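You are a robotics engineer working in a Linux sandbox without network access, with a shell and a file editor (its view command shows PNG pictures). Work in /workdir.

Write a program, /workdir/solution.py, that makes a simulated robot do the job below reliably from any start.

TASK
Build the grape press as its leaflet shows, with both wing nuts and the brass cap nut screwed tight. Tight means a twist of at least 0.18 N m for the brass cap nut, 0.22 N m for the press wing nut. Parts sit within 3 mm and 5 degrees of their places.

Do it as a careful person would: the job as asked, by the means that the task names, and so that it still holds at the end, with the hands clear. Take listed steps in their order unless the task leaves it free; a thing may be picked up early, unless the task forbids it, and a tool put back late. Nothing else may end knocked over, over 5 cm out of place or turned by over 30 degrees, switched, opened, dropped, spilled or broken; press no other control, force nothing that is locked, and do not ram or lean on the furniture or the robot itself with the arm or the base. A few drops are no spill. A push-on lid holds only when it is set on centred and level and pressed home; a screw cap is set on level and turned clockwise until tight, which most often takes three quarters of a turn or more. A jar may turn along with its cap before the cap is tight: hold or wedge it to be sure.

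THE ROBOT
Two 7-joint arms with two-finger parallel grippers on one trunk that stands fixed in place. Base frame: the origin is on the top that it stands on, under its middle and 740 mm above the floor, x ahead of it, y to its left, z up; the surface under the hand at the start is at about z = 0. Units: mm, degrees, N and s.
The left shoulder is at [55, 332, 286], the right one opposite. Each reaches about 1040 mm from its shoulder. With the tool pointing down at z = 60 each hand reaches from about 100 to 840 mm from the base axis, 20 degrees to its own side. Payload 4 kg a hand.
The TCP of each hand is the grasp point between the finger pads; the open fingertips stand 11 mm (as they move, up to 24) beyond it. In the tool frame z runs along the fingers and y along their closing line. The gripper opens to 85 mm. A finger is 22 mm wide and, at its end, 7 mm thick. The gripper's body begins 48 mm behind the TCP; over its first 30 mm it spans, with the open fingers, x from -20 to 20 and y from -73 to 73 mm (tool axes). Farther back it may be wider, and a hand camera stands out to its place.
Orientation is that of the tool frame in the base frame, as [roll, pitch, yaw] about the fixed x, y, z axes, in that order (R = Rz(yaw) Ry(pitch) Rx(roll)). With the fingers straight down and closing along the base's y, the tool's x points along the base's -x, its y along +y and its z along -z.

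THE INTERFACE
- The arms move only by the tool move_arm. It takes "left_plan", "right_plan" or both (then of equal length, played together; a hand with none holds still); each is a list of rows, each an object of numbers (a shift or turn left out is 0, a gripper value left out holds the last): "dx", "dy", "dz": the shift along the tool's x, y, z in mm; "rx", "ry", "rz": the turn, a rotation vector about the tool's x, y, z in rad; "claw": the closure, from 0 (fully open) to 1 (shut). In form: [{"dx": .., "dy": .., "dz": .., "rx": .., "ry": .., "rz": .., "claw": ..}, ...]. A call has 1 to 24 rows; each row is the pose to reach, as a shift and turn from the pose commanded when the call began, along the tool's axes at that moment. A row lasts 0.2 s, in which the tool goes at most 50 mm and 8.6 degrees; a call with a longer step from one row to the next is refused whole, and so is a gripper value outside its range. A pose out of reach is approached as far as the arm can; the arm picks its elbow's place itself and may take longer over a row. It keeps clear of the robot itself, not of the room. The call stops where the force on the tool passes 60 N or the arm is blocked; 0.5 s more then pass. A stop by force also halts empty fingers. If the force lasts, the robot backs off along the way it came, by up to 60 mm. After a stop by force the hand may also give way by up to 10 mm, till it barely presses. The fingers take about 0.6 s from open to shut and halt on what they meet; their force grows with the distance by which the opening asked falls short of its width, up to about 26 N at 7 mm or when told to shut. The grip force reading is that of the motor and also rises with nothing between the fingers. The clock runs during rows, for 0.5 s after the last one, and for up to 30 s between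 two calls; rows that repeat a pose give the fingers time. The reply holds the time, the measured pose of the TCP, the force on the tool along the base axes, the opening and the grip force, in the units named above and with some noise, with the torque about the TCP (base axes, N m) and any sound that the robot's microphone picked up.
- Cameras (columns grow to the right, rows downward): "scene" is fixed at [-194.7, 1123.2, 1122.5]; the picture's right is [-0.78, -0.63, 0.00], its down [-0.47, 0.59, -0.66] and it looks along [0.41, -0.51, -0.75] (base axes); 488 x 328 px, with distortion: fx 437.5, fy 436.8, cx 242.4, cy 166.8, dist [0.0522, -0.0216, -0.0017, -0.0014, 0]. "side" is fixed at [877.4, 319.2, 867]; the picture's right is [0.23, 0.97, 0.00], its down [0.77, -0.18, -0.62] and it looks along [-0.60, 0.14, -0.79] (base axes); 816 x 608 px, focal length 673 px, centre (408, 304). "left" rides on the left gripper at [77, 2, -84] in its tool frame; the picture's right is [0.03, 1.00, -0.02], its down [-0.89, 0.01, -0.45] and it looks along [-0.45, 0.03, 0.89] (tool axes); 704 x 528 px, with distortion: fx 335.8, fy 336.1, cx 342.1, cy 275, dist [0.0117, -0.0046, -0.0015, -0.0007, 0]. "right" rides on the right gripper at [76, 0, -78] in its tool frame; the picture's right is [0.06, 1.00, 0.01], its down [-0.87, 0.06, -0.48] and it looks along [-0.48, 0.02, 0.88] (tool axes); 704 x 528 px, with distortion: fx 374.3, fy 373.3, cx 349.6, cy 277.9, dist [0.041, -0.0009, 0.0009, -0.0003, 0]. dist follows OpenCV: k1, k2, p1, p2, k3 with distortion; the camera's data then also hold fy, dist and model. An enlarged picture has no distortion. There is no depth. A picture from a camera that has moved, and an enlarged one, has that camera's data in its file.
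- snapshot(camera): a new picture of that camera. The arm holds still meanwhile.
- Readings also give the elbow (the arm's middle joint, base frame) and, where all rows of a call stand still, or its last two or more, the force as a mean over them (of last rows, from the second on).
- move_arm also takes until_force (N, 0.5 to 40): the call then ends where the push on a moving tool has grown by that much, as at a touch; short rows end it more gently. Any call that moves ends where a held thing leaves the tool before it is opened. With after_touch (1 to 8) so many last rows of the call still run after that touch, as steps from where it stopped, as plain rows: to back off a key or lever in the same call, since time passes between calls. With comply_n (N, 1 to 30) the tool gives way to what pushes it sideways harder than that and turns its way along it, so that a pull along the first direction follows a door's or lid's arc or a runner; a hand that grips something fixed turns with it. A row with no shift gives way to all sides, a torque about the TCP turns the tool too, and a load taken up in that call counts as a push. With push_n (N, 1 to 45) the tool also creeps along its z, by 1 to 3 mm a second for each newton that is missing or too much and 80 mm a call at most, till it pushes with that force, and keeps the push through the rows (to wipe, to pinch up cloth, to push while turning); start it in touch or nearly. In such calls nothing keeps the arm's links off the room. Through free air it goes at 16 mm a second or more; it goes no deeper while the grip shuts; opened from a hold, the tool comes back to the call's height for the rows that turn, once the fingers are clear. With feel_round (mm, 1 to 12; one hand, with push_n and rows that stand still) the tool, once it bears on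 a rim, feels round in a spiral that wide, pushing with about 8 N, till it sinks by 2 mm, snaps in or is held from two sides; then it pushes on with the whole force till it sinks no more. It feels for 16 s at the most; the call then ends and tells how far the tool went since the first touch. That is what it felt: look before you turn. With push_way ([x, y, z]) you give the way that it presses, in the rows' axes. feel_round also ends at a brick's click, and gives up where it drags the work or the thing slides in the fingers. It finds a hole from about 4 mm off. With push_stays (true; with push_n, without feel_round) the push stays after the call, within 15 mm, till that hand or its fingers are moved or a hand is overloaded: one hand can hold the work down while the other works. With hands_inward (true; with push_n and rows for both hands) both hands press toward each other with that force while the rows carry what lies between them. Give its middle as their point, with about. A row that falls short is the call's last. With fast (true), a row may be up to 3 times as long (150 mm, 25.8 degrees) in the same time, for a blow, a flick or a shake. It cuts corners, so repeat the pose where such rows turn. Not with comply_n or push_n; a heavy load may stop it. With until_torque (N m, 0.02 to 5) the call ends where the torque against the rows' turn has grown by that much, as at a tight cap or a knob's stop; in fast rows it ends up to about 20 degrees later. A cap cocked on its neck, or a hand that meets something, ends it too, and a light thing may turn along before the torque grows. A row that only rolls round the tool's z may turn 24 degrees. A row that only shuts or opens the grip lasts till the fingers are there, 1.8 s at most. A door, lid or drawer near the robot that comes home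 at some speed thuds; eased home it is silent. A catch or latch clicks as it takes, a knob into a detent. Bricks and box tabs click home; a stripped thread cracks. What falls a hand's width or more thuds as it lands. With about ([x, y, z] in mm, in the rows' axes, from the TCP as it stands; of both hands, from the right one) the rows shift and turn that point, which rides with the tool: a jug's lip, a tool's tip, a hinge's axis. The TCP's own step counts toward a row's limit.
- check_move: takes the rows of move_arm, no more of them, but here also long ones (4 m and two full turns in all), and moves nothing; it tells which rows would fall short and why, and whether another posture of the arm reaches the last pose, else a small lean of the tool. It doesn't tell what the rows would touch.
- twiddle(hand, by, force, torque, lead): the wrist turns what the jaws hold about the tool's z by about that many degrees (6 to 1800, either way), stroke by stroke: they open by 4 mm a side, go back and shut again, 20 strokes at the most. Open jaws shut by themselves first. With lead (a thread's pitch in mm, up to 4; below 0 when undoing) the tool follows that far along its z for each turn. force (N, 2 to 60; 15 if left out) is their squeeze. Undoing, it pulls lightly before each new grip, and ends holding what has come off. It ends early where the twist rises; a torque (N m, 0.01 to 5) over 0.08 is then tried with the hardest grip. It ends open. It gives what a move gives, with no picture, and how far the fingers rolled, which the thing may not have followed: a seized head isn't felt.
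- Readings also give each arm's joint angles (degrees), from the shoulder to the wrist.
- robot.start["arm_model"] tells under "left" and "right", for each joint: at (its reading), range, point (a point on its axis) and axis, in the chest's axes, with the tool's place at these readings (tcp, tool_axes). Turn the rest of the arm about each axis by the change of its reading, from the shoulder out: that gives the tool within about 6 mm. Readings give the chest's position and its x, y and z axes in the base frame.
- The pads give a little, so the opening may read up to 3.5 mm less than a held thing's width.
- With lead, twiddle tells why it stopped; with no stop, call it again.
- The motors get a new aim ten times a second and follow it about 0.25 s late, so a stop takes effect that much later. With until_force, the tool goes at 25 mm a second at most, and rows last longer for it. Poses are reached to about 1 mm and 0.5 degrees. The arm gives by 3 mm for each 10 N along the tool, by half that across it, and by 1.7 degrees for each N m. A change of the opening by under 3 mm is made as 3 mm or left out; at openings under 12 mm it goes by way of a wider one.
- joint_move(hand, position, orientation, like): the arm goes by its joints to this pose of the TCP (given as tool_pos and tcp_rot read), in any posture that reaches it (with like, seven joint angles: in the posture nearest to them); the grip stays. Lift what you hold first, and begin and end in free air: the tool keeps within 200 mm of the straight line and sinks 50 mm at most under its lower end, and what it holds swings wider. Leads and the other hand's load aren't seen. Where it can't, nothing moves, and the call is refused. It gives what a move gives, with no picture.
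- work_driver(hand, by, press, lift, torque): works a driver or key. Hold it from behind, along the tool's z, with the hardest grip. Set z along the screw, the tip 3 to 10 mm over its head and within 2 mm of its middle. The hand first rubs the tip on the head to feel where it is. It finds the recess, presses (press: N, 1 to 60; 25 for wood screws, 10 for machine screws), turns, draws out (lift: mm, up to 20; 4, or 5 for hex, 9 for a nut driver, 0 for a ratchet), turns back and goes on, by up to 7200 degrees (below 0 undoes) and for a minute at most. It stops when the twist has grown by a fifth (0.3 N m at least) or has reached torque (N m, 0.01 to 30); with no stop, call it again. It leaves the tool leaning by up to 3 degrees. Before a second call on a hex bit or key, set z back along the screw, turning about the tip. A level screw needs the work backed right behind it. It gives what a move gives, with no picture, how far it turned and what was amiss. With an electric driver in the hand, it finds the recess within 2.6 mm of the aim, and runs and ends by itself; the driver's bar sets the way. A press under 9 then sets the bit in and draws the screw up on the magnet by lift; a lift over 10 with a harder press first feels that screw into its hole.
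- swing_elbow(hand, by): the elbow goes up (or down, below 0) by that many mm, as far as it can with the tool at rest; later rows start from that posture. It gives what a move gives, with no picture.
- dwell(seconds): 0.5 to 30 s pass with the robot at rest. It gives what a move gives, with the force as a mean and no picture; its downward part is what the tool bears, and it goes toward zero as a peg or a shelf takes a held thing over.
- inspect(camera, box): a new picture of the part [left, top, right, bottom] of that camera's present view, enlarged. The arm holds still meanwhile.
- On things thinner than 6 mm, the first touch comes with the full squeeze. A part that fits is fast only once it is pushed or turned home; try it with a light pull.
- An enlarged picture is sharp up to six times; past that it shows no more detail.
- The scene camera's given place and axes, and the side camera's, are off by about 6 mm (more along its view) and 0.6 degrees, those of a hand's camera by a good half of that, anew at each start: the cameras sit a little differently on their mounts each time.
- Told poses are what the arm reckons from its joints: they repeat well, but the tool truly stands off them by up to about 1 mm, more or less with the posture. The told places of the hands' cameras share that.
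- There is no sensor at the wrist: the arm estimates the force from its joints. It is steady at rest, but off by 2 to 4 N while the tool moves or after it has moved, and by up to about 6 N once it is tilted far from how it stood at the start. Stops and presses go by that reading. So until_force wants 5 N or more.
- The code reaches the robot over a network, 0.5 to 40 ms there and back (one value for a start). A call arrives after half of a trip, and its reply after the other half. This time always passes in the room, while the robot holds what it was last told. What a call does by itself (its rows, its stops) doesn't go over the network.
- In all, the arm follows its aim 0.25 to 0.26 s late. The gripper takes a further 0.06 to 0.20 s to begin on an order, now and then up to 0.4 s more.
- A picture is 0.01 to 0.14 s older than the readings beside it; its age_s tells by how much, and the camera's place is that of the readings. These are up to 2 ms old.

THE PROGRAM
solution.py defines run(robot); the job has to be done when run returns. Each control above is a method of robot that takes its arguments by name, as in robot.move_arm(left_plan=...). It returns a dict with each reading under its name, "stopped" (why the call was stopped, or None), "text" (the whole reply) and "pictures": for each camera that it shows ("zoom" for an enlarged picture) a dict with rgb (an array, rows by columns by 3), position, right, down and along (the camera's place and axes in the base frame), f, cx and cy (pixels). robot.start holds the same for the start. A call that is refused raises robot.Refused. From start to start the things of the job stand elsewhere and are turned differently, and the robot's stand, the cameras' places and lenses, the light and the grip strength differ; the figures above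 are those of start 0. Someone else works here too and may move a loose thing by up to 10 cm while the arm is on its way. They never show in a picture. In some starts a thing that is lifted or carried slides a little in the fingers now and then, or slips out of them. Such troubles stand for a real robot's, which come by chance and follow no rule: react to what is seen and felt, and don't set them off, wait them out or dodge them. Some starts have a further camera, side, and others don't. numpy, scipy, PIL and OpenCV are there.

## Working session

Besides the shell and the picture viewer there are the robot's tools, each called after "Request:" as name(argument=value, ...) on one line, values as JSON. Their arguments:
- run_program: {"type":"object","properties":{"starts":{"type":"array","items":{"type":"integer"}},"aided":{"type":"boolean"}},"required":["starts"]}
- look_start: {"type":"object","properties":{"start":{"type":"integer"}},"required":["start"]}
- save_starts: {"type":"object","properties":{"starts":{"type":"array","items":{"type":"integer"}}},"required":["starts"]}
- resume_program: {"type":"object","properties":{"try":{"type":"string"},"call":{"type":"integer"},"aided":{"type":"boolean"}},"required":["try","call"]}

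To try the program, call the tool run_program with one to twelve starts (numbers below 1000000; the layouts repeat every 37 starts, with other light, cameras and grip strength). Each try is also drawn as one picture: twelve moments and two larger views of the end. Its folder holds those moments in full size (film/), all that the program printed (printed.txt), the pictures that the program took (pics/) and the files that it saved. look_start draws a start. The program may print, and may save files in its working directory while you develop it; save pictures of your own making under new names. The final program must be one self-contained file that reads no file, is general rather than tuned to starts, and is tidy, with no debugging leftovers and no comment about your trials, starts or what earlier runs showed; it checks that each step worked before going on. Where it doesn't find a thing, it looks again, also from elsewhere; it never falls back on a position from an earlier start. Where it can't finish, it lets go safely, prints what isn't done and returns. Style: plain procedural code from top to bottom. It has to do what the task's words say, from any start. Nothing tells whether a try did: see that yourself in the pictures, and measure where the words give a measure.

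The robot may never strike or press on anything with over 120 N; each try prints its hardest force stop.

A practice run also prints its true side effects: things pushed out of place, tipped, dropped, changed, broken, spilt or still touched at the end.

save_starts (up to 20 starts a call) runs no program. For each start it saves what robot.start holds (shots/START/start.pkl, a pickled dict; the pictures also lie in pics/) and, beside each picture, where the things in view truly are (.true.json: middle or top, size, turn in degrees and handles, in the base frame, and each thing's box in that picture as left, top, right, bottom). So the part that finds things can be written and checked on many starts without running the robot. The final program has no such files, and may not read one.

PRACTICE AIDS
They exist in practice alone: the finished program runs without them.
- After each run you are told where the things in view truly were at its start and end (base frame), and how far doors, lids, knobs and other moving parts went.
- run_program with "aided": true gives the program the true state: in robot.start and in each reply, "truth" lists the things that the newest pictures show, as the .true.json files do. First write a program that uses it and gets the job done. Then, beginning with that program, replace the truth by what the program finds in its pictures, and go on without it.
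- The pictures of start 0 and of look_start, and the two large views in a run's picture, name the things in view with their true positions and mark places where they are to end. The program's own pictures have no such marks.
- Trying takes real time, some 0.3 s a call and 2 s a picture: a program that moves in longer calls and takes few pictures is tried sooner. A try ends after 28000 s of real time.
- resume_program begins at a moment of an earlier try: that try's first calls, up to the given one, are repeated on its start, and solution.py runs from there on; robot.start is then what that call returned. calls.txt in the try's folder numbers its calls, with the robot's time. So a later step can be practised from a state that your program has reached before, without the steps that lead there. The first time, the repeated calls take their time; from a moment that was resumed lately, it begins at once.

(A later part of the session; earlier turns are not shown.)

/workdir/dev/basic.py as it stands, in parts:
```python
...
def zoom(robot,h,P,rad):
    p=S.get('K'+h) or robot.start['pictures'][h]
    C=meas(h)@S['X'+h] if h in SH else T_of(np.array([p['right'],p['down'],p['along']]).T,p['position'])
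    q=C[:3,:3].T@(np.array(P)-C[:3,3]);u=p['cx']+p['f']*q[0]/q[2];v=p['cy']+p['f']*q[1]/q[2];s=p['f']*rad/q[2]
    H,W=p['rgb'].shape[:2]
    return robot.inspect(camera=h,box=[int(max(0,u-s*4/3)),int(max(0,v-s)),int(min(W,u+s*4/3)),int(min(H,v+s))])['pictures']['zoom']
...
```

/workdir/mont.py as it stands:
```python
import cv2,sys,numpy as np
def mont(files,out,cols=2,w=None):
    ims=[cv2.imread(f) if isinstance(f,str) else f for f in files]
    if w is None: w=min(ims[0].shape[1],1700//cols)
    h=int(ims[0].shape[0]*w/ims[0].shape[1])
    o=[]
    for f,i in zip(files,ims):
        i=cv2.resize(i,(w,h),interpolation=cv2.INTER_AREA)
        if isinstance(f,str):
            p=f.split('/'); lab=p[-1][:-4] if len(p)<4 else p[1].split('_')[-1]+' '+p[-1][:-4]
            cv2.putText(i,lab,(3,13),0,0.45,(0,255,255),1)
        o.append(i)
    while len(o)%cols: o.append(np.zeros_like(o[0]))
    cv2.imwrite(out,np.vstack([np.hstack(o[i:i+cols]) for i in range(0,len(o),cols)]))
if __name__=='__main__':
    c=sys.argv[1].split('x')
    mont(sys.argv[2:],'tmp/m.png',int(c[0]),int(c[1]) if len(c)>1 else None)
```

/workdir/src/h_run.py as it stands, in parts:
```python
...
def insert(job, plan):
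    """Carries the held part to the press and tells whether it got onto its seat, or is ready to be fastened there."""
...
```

View /workdir/tmp/m.png

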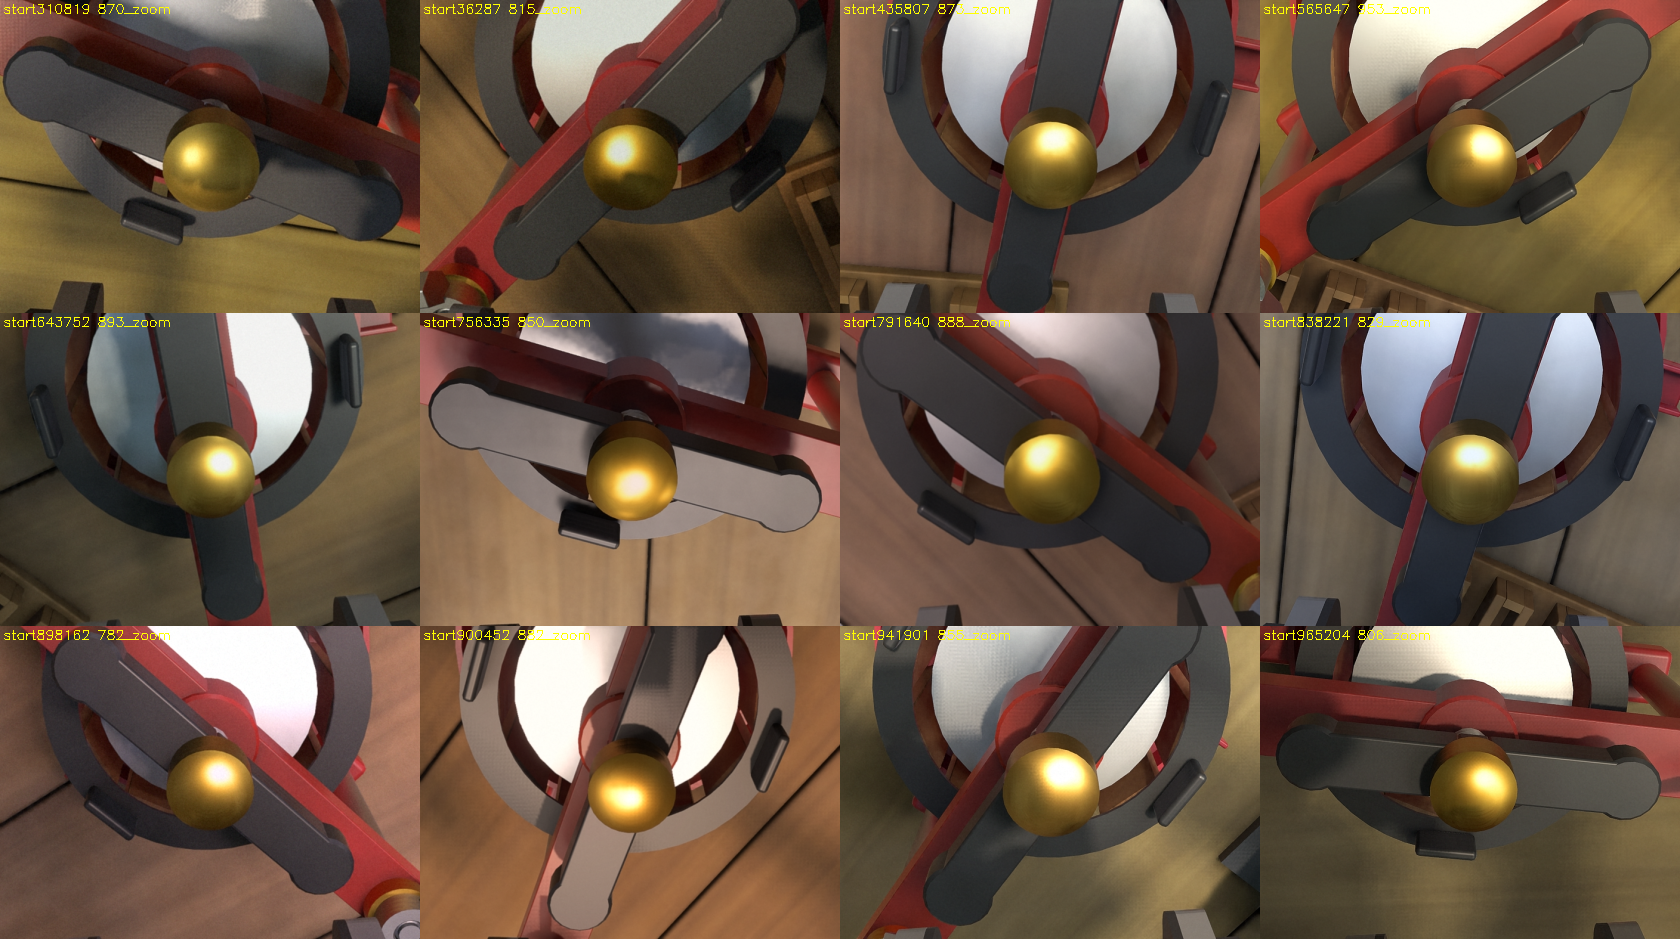

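View /workdir/runs/077_start565647/film.png

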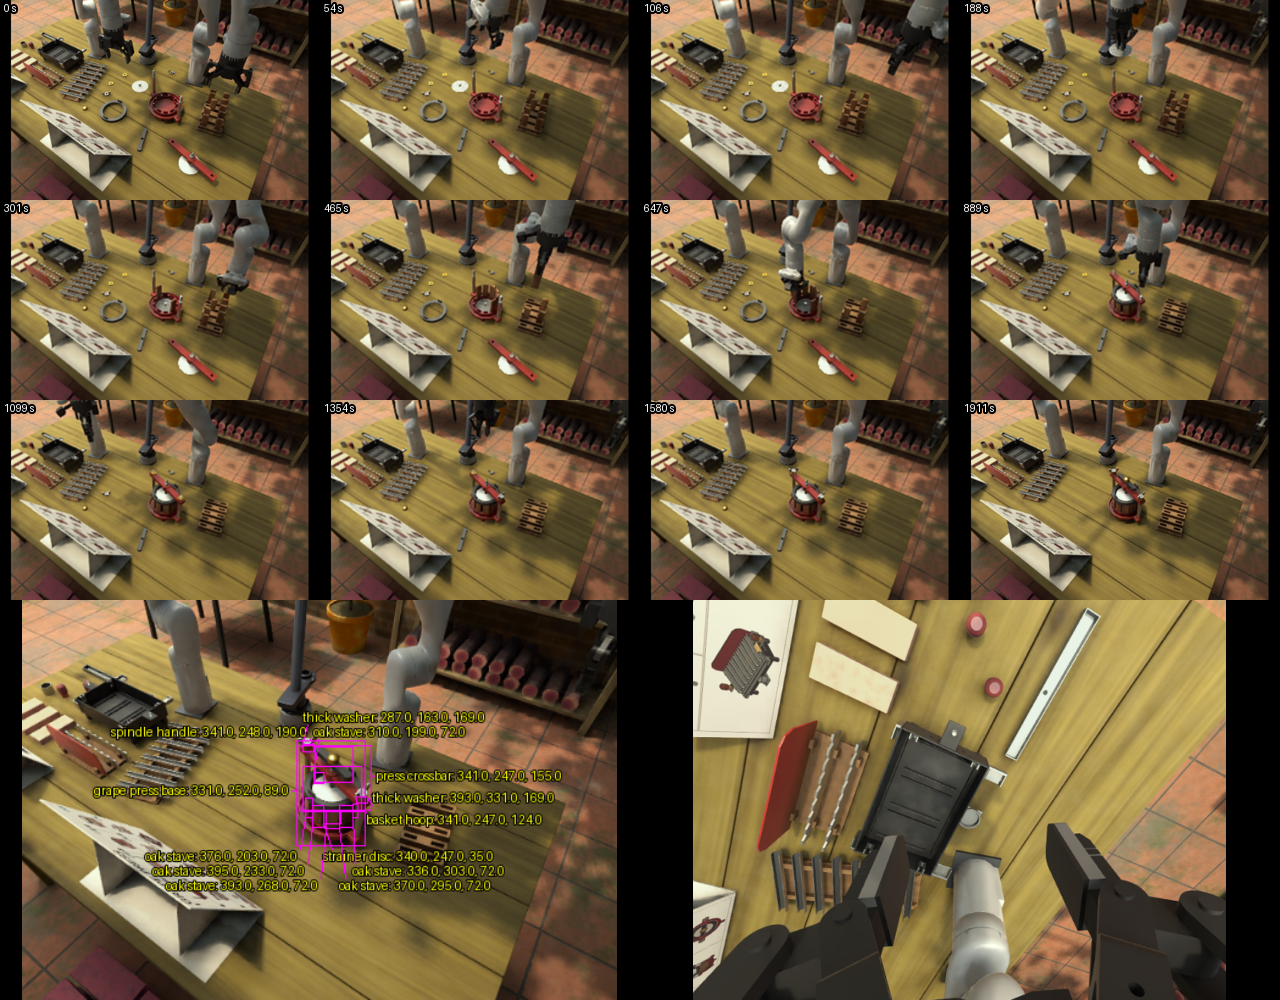

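```bash
cd /workdir && cat runs/077_start565647/printed.txt | head -50; ls runs/077_start565647 runs/077_start565647/film; ls runs/077_start565647/pics | grep png | wc -l; cat dev/pl.py
```

```text
The stave slipped out of the fingers.
The washer slipped out of the fingers.
The wing nut slipped out of the fingers.
runs/077_start565647:
calls.txt
film
film.png
pics
printed.txt
solution.py

runs/077_start565647/film:
00_0s.png
01_54s.png
02_106s.png
03_188s.png
04_301s.png
05_465s.png
06_647s.png
07_889s.png
08_1099s.png
09_1354s.png
10_1580s.png
11_1911s.png
212
"""pl.py RUN t0 t1 [COLSxW]: pictures of an unlogged run between two times"""
import sys,glob
sys.path.insert(0,'/workdir')
from mont import mont
run=glob.glob('/workdir/runs/'+sys.argv[1])[0]
C=[l.split() for l in open(run+'/calls.txt')]
I=[(int(c[0]),float(c[1])) for c in C if c[3] in('inspect','snapshot')]
F=sorted(glob.glob(run+'/pics/*zoom.png'),key=lambda f:int(f.split('/')[-1].split('_')[0]))
S=[(f,i) for f,i in zip(F,I) if float(sys.argv[2])<=i[1]<=float(sys.argv[3])]
print([(f.split('/')[-1][:-9],*i) for f,i in S])
c=(sys.argv[4] if len(sys.argv)>4 else '5x330').split('x')
mont([f[9:] for f,i in S],'/workdir/tmp/m.png',int(c[0]),int(c[1]))
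```

```bash
cd /workdir && python3 dev/pl.py 077_start565647 660 860 5x330
```

```text
[('377', 333, 665.5), ('384', 340, 678.7), ('385', 341, 679.3), ('388', 343, 681.3), ('394', 349, 693.9), ('400', 355, 706.4), ('404', 359, 713.1), ('411', 365, 722.3), ('412', 366, 722.9), ('414', 368, 724.9), ('420', 374, 735.9), ('425', 379, 743.5), ('429', 383, 750.3), ('437', 390, 762.3), ('438', 391, 763.0), ('440', 393, 765.0), ('446', 399, 775.7), ('451', 404, 783.3), ('455', 408, 789.9), ('461', 414, 798.0), ('462', 415, 798.6), ('465', 417, 800.6), ('471', 423, 824.6), ('475', 427, 828.5), ('480', 432, 837.2), ('485', 436, 843.3), ('491', 442, 852.0), ('492', 443, 852.5), ('494', 445, 854.4)]
```

View /workdir/tmp/m.png

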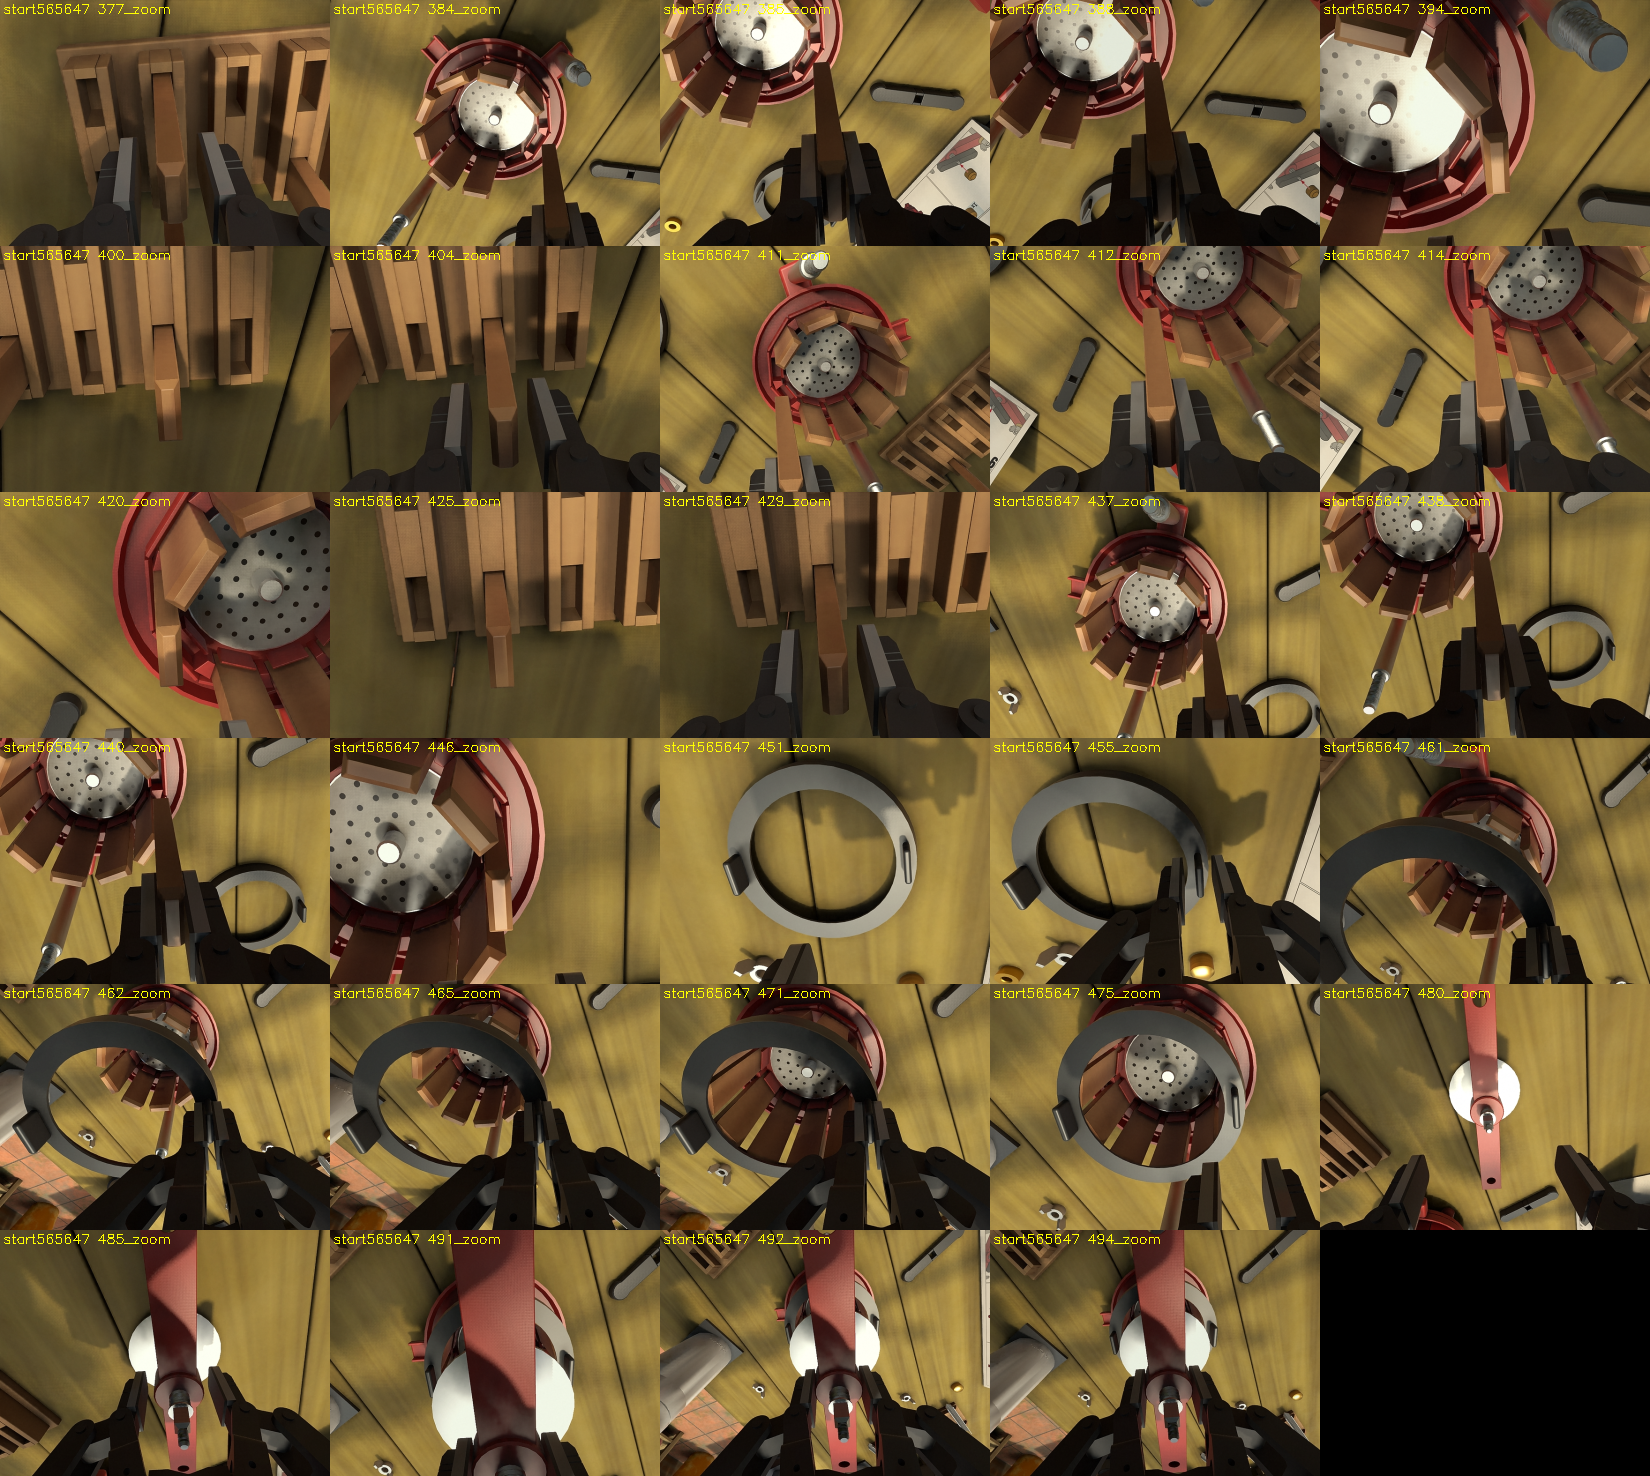

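```bash
cd /workdir && grep -n "twiddle" runs/077_start565647/calls.txt | head -20; sed -n 1,3p runs/077_start565647/calls.txt; grep -n "^def " solution.py | sed -n 1,200p | tail -45; for d in runs/077_*; do echo $d: $(cat $d/printed.txt | tr '\n' '|') $(cmp $d/solution.py solution.py && echo samefile); done
```

```text
844:844 1662.5 s twiddle
847:847 1670.3 s twiddle
850:850 1703.2 s twiddle
853:853 1711.1 s twiddle
856:856 1743.6 s twiddle
859:859 1751.6 s twiddle
862:862 1784.1 s twiddle
865:865 1792.1 s twiddle
868:868 1824.6 s twiddle
871:871 1832.4 s twiddle
874:874 1858.5 s twiddle
877:877 1872.3 s twiddle
880:880 1884.8 s twiddle
883:883 1901.3 s twiddle
1 1.0 s move_arm
2 5.1 s move_arm
3 6.1 s move_arm
1185:def is_hemmed_in(hand, tool, width):
1198:def awkwardness(job, hand, tool, width, points, rise):
1221:def top_at(points, spot):
1225:def grasp_at(job, place, frame, tilt, room, play, slant=0, risk=0):
1235:def grasps(job, name, pose):
1242:def rescues(job, name, pose):
1261:def presses(job, name, pose):
1272:def is_started(part, goal):
1277:def best_plan(job, part, source, goals, seat=None, ways=grasps):
1307:def cheapest(plans):
1311:def dearer(plan, extra):
1315:def table_bounds(job):
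1321:def free_spots(job, part, goal):
1339:def drag_plan(job, part):
1356:def righting_plan(job, part, goal):
1375:def likenesses(name, pose, free=False):
1380:def with_relay(job, best, parts, goals, seat):
1392:def fitting_plan(job, parts, goals, seat):
1406:def plan_for(job, name, seat):
1430:def close_look(job, hand, name, pose):
1434:def right_way_up(job, picture, sighting, screens):
1441:def sight(job, hand, part, seated=False):
1461:def sight_held(job, plan, rise):
1488:def sight_started(job, plan):
1498:def move_base(job, pose):
1505:def sight_seat(job, plan):
1523:def holds(job, plan):
1528:def drag(job, plan):
1542:def take(job, plan):
1571:def lower(job, plan, goal, lead):
1584:def circling(radii, period):
1589:def stir(job, hand):
1595:def insert(job, plan):
1620:def set_down(job, plan, place):
1629:def carry(job, plan):
1644:def let_go(job, plan):
1657:def press_hoop(job, plan):
1680:def screw_wing_nut(job, plan):
1712:def twiddle(job, plan, rest, **how):
1721:def screw_cap_nut(job, plan):
1735:def is_seated(plan):
1743:def mount(job, name, seat):
1775:def new_job(robot):
1787:def build_order(job):
1802:def run(robot):
runs/077_start310819: samefile
runs/077_start36287: samefile
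runs/077_start435807: samefile
runs/077_start565647: The stave slipped out of the fingers.|The washer slipped out of the fingers.|The wing nut slipped out of the fingers.| samefile
runs/077_start643752: samefile
runs/077_start756335: samefile
runs/077_start791640: samefile
runs/077_start838221: samefile
runs/077_start898162: samefile
runs/077_start900452: The hoop slipped out of the fingers.|The crossbar slipped out of the fingers.| samefile
runs/077_start941901: The handle slipped out of the fingers.| samefile
runs/077_start965204: samefile
```

```bash
cd /workdir && sed -n 1675,1820p solution.py; python3 dev/pl.py 077_start565647 1230 1560 6x270
```

```text
        if not holds(job, plan):
            break
    return False


def screw_wing_nut(job, plan):
    """Turns the held wing nut down by half turns. It is tight when the torque rises with its wings against the pads."""
    hand, held = plan.hand, plan.held
    held = turn(z=-wrap(yaw_of(held), 180)) @ shift(*-held[:3, 3]) @ held
    held[:3, 3] = plan.held[:3, 3]
    first = nut = tool_pose(job, hand) @ held
    begin, stops = wrap(yaw_of(inv(nut) @ plan.goal) - 105) + 105, 0
    for _ in range(26):
        angles = np.linspace(0, np.clip(225 - begin, 10, 180), 25)[1:]
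        rows = [{"rz": float(np.radians(angle)), "dz": float(STUD_PITCH * angle / 360)} for angle in angles]
        pushing = {"push_n": 6} if nut[2, 3] > first[2, 3] - 1 else {}
        ran = send(job, hand, rows, about=held[:3, 3].tolist(), until_torque=0.6, **pushing)
        set_opening(job, hand, 62)
        picture = look(job, hand, nut[:3, 3], 45)
        unslipped = picture.tool @ held
        best = best_of(fit(job, [picture], "wing nut", unslipped @ turn(z=lag), (2, 2, 2, 1, 1, 8), 1.5)
                       for lag in range(-24, 57, 8))
        if best.score < PARTS["wing nut"].sure:
            return False
        nut, plan.held = best.pose, inv(picture.tool) @ best.pose
        stops = stops + 1 if not ran and yaw_of(inv(unslipped) @ nut) > 24 else 0
        if stops == 2:
            return True
        start = shift(*first[:2, 3], nut[2, 3]) @ turn(z=yaw_of(plan.goal))
        now, begin = wrap(yaw_of(inv(unslipped) @ start) - 105) + 105, wrap(yaw_of(inv(nut) @ start) - 75, 180) + 75
        way_back = [start @ turn(z=-angle) @ inv(held) for angle in np.linspace(now, begin, 12)]
        follow(job, hand, way_back, fast=True)
        follow(job, hand, way_back[-1:])
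        set_opening(job, hand, 0)
    return False


def twiddle(job, plan, rest, **how):
    """Turns the cap nut by strokes and sets the open fingers straight again; tells whether the nut bore the twist."""
    job.reading = job.robot.twiddle(hand=plan.hand, lead=SPINDLE_PITCH, **how)
    borne = "torque asked" in (job.reading["stopped"] or "")
    set_opening(job, plan.hand, plan.grasp.open)
    move(job, plan.hand, rest @ turn(z=yaw_of(inv(rest) @ tool_pose(job, plan.hand))), 5, until_force=12)
    return borne


def screw_cap_nut(job, plan):
    """Turns the held cap nut down till it has twice borne the twist, then as hard as the pads allow.

    The fingertips are kept low on the nut, but off the handle."""
    here, stops = tool_pose(job, plan.hand), 0
    rest = shift(z=(plan.goal @ inv(plan.held) - here)[2, 3] + 1.5) @ here
    for _ in range(16):
        stops = stops + 1 if twiddle(job, plan, rest, by=300, force=20, torque=0.2) else 0
        twiddle(job, plan, rest, by=60, force=60, torque=0.35)
        if stops == 2:
            return sight_started(job, plan)
    return False


def is_seated(plan):
    """Whether the part is at its goal. A nut is judged by its height, as tightening it may shift the whole press."""
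    part, middle = plan.part, shift(*SHAPES[plan.part.name].points.mean(0))
    if "nut" in part.name:
        return is_started(part, plan.goal) and abs((part.pose - plan.goal)[2, 3]) < 3
    return is_near(part.pose @ middle, plan.goal @ middle, 3, 5)


def mount(job, name, seat):
    """Puts a part on its seat, and tries again till it is seen to sit there."""
    fasten = {"hoop": press_hoop, "wing nut": screw_wing_nut, "cap nut": screw_cap_nut}.get(name)
    for _ in range(16):
        plan = plan_for(job, name, seat)
        if plan.cost >= UNFIT:
            raise Stuck(f"the {name} is out of reach")
        if not plan.grasp.width:
            drag(job, plan)
            continue
        if not take(job, plan):
            continue
        part = plan.part
        try:
            inserted = plan.seat is not None and is_started(part, plan.goal) or carry(job, plan)
            fast = not fasten or inserted and fasten(job, plan)
        finally:
            known = let_go(job, plan)
        if not (known and sight(job, plan.hand, part, inserted)):
            places = [shift(z=2) @ plan.goal, plan.source] if inserted else [plan.source]
            find_again(job, part, *places)
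        elif inserted and not is_seated(plan):
            sight_seat(job, plan)
        if plan.seat is not None and fast and is_seated(plan):
            part.seat = seat @ turn(z=yaw_of(inv(job.base.pose @ seat) @ part.pose))
            move_base(job, job.base.pose)
            return
    raise Stuck(f"the {name} could not be fitted")


# ---------------------------------------------------------------- the job

def new_job(robot):
    job = Record(robot=robot, reading=robot.start, cameras={}, size=1.0, things=[], views_used=[], failed=[],
                 base=Record(name="base", pose=None, seat=np.eye(4)))
    for hand in SIDE:
        shot = robot.start["pictures"][hand]
        told = inv(tool_pose(job, hand)) @ camera_pose(shot)
        job.cameras[hand] = Record(told=told, mount=told, focal=shot["f"], centre=np.array([shot["cx"], shot["cy"]]),
                                   frame=np.array(shot["rgb"].shape[1::-1]))
    job.hand = min(SIDE, key=lambda hand: tool_pose(job, hand)[1, 3] * SIDE[hand])
    return job


def build_order(job):
    """The parts and their seats in the leaflet's order. The slots that are hardest to get at are filled first."""
    def stretch(seat):
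        goal = placed_on(job, job.base.pose, seat)
        return abs(min(apart(goal, shift(*shoulder)) for shoulder in SHOULDER.values()) - 480)

    slots = [turn(z=36 * slot) @ shift(SLOT_RADIUS, 0, FLOOR) @ turn(z=90) for slot in range(10)]
    return ([("strainer", shift(z=FLOOR))]
            + [("stave", slot) for slot in slots[::5] + sorted(slots[1:5] + slots[6:], key=stretch, reverse=True)]
            + [("hoop", shift(z=117)), ("crossbar", shift(z=116))]
            + [("washer", shift(side * POST, 0, 176)) for side in (1, -1)]
            + [("wing nut", shift(side * POST, 0, 184)) for side in (1, -1)]
            + [("handle", shift(z=194)), ("cap nut", shift(z=208))])


def run(robot):
    job = new_job(robot)
    try:
        for _ in range(3):
            find_base(job)
            if calibrate(job):
                break
        else:
            raise Stuck("the base could not be measured")
        survey(job)
        find_staves(job)
        for name, seat in build_order(job):
            mount(job, name, seat)
    except (Stuck, robot.Refused) as reason:
        loose = [thing.name for thing in job.things if thing.seat is None and "rack" not in thing.name]
        print(f"Not done, as {reason}. Still to be fitted:", ", ".join(loose) or "all parts")
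    for hand in sorted(SIDE, key=lambda hand: hand != job.hand):
        with contextlib.suppress(robot.Refused):
            park(job, hand)
[('682', 626, 1233.5), ('688', 632, 1247.7), ('694', 638, 1259.8), ('700', 644, 1271.7), ('707', 650, 1284.6), ('713', 656, 1297.1), ('719', 662, 1309.1), ('725', 668, 1319.5), ('731', 674, 1329.2), ('734', 677, 1331.5), ('743', 685, 1357.3), ('747', 689, 1363.3), ('753', 695, 1370.5), ('754', 696, 1370.8), ('756', 698, 1372.7), ('761', 703, 1383.9), ('767', 709, 1396.0), ('773', 715, 1408.7), ('779', 721, 1421.2), ('786', 727, 1434.4), ('792', 733, 1447.1), ('798', 739, 1459.4), ('804', 745, 1472.1), ('810', 751, 1484.8), ('816', 757, 1497.2), ('823', 763, 1511.5), ('829', 769, 1524.3), ('835', 775, 1537.5), ('841', 781, 1548.7), ('847', 787, 1557.4)]
```

```bash
cd /workdir && cat > dev/wn_last.py <<'EOF'
import sys,glob
sys.path.insert(0,'/workdir')
from mont import mont
out=[]
for run in sorted(glob.glob('/workdir/runs/'+sys.argv[1]+'_*')):
    C=[l.split() for l in open(run+'/calls.txt')]
    I=[(int(c[0]),float(c[1])) for c in C if c[3] in('inspect','snapshot')]
    F=sorted(glob.glob(run+'/pics/*zoom.png'),key=lambda f:int(f.split('/')[-1].split('_')[0]))
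    n=0; got=[]
    for k in range(1,len(I)):
        if I[k][0]-I[k-1][0]==6: n+=1
        else:
            if n>=6: got.append((F[k],n+1))
            n=0
    print(run[-18:],len(I),len(F),[(f.split('/')[-1],n) for f,n in got])
    out+=[f[9:] for f,n in got]
mont(out,'/workdir/tmp/m.png',6,290)
EOF
python3 dev/wn_last.py 077
```

```text
ns/077_start310819 183 183 [('614_zoom.png', 17), ('736_zoom.png', 17)]
uns/077_start36287 175 175 [('586_zoom.png', 13), ('689_zoom.png', 13)]
ns/077_start435807 194 194 [('655_zoom.png', 15), ('770_zoom.png', 15)]
ns/077_start565647 208 208 [('734_zoom.png', 15), ('856_zoom.png', 16)]
ns/077_start643752 190 190 [('577_zoom.png', 12), ('764_zoom.png', 12)]
ns/077_start756335 180 180 [('606_zoom.png', 12), ('729_zoom.png', 13)]
ns/077_start791640 189 189 [('635_zoom.png', 14), ('764_zoom.png', 14)]
ns/077_start838221 184 184 [('605_zoom.png', 12), ('726_zoom.png', 12)]
ns/077_start898162 170 170 [('582_zoom.png', 12), ('678_zoom.png', 12)]
ns/077_start900452 193 193 [('671_zoom.png', 15), ('785_zoom.png', 15)]
ns/077_start941901 182 182 [('590_zoom.png', 13), ('721_zoom.png', 14)]
ns/077_start965204 174 174 [('593_zoom.png', 14), ('703_zoom.png', 14)]
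```

View /workdir/tmp/m.png

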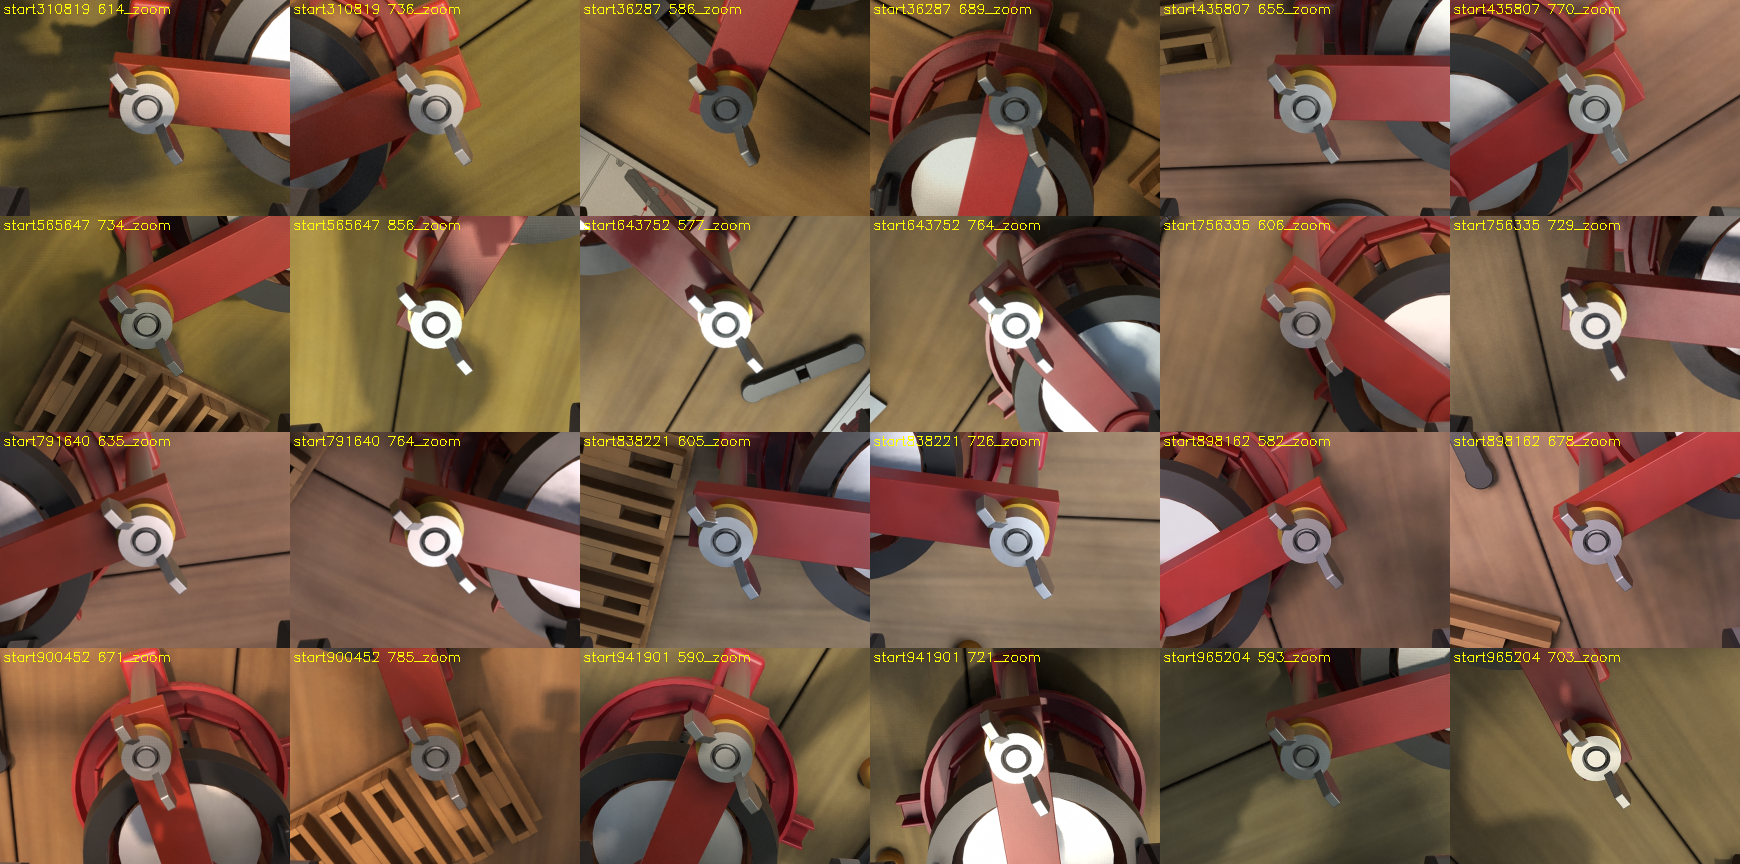

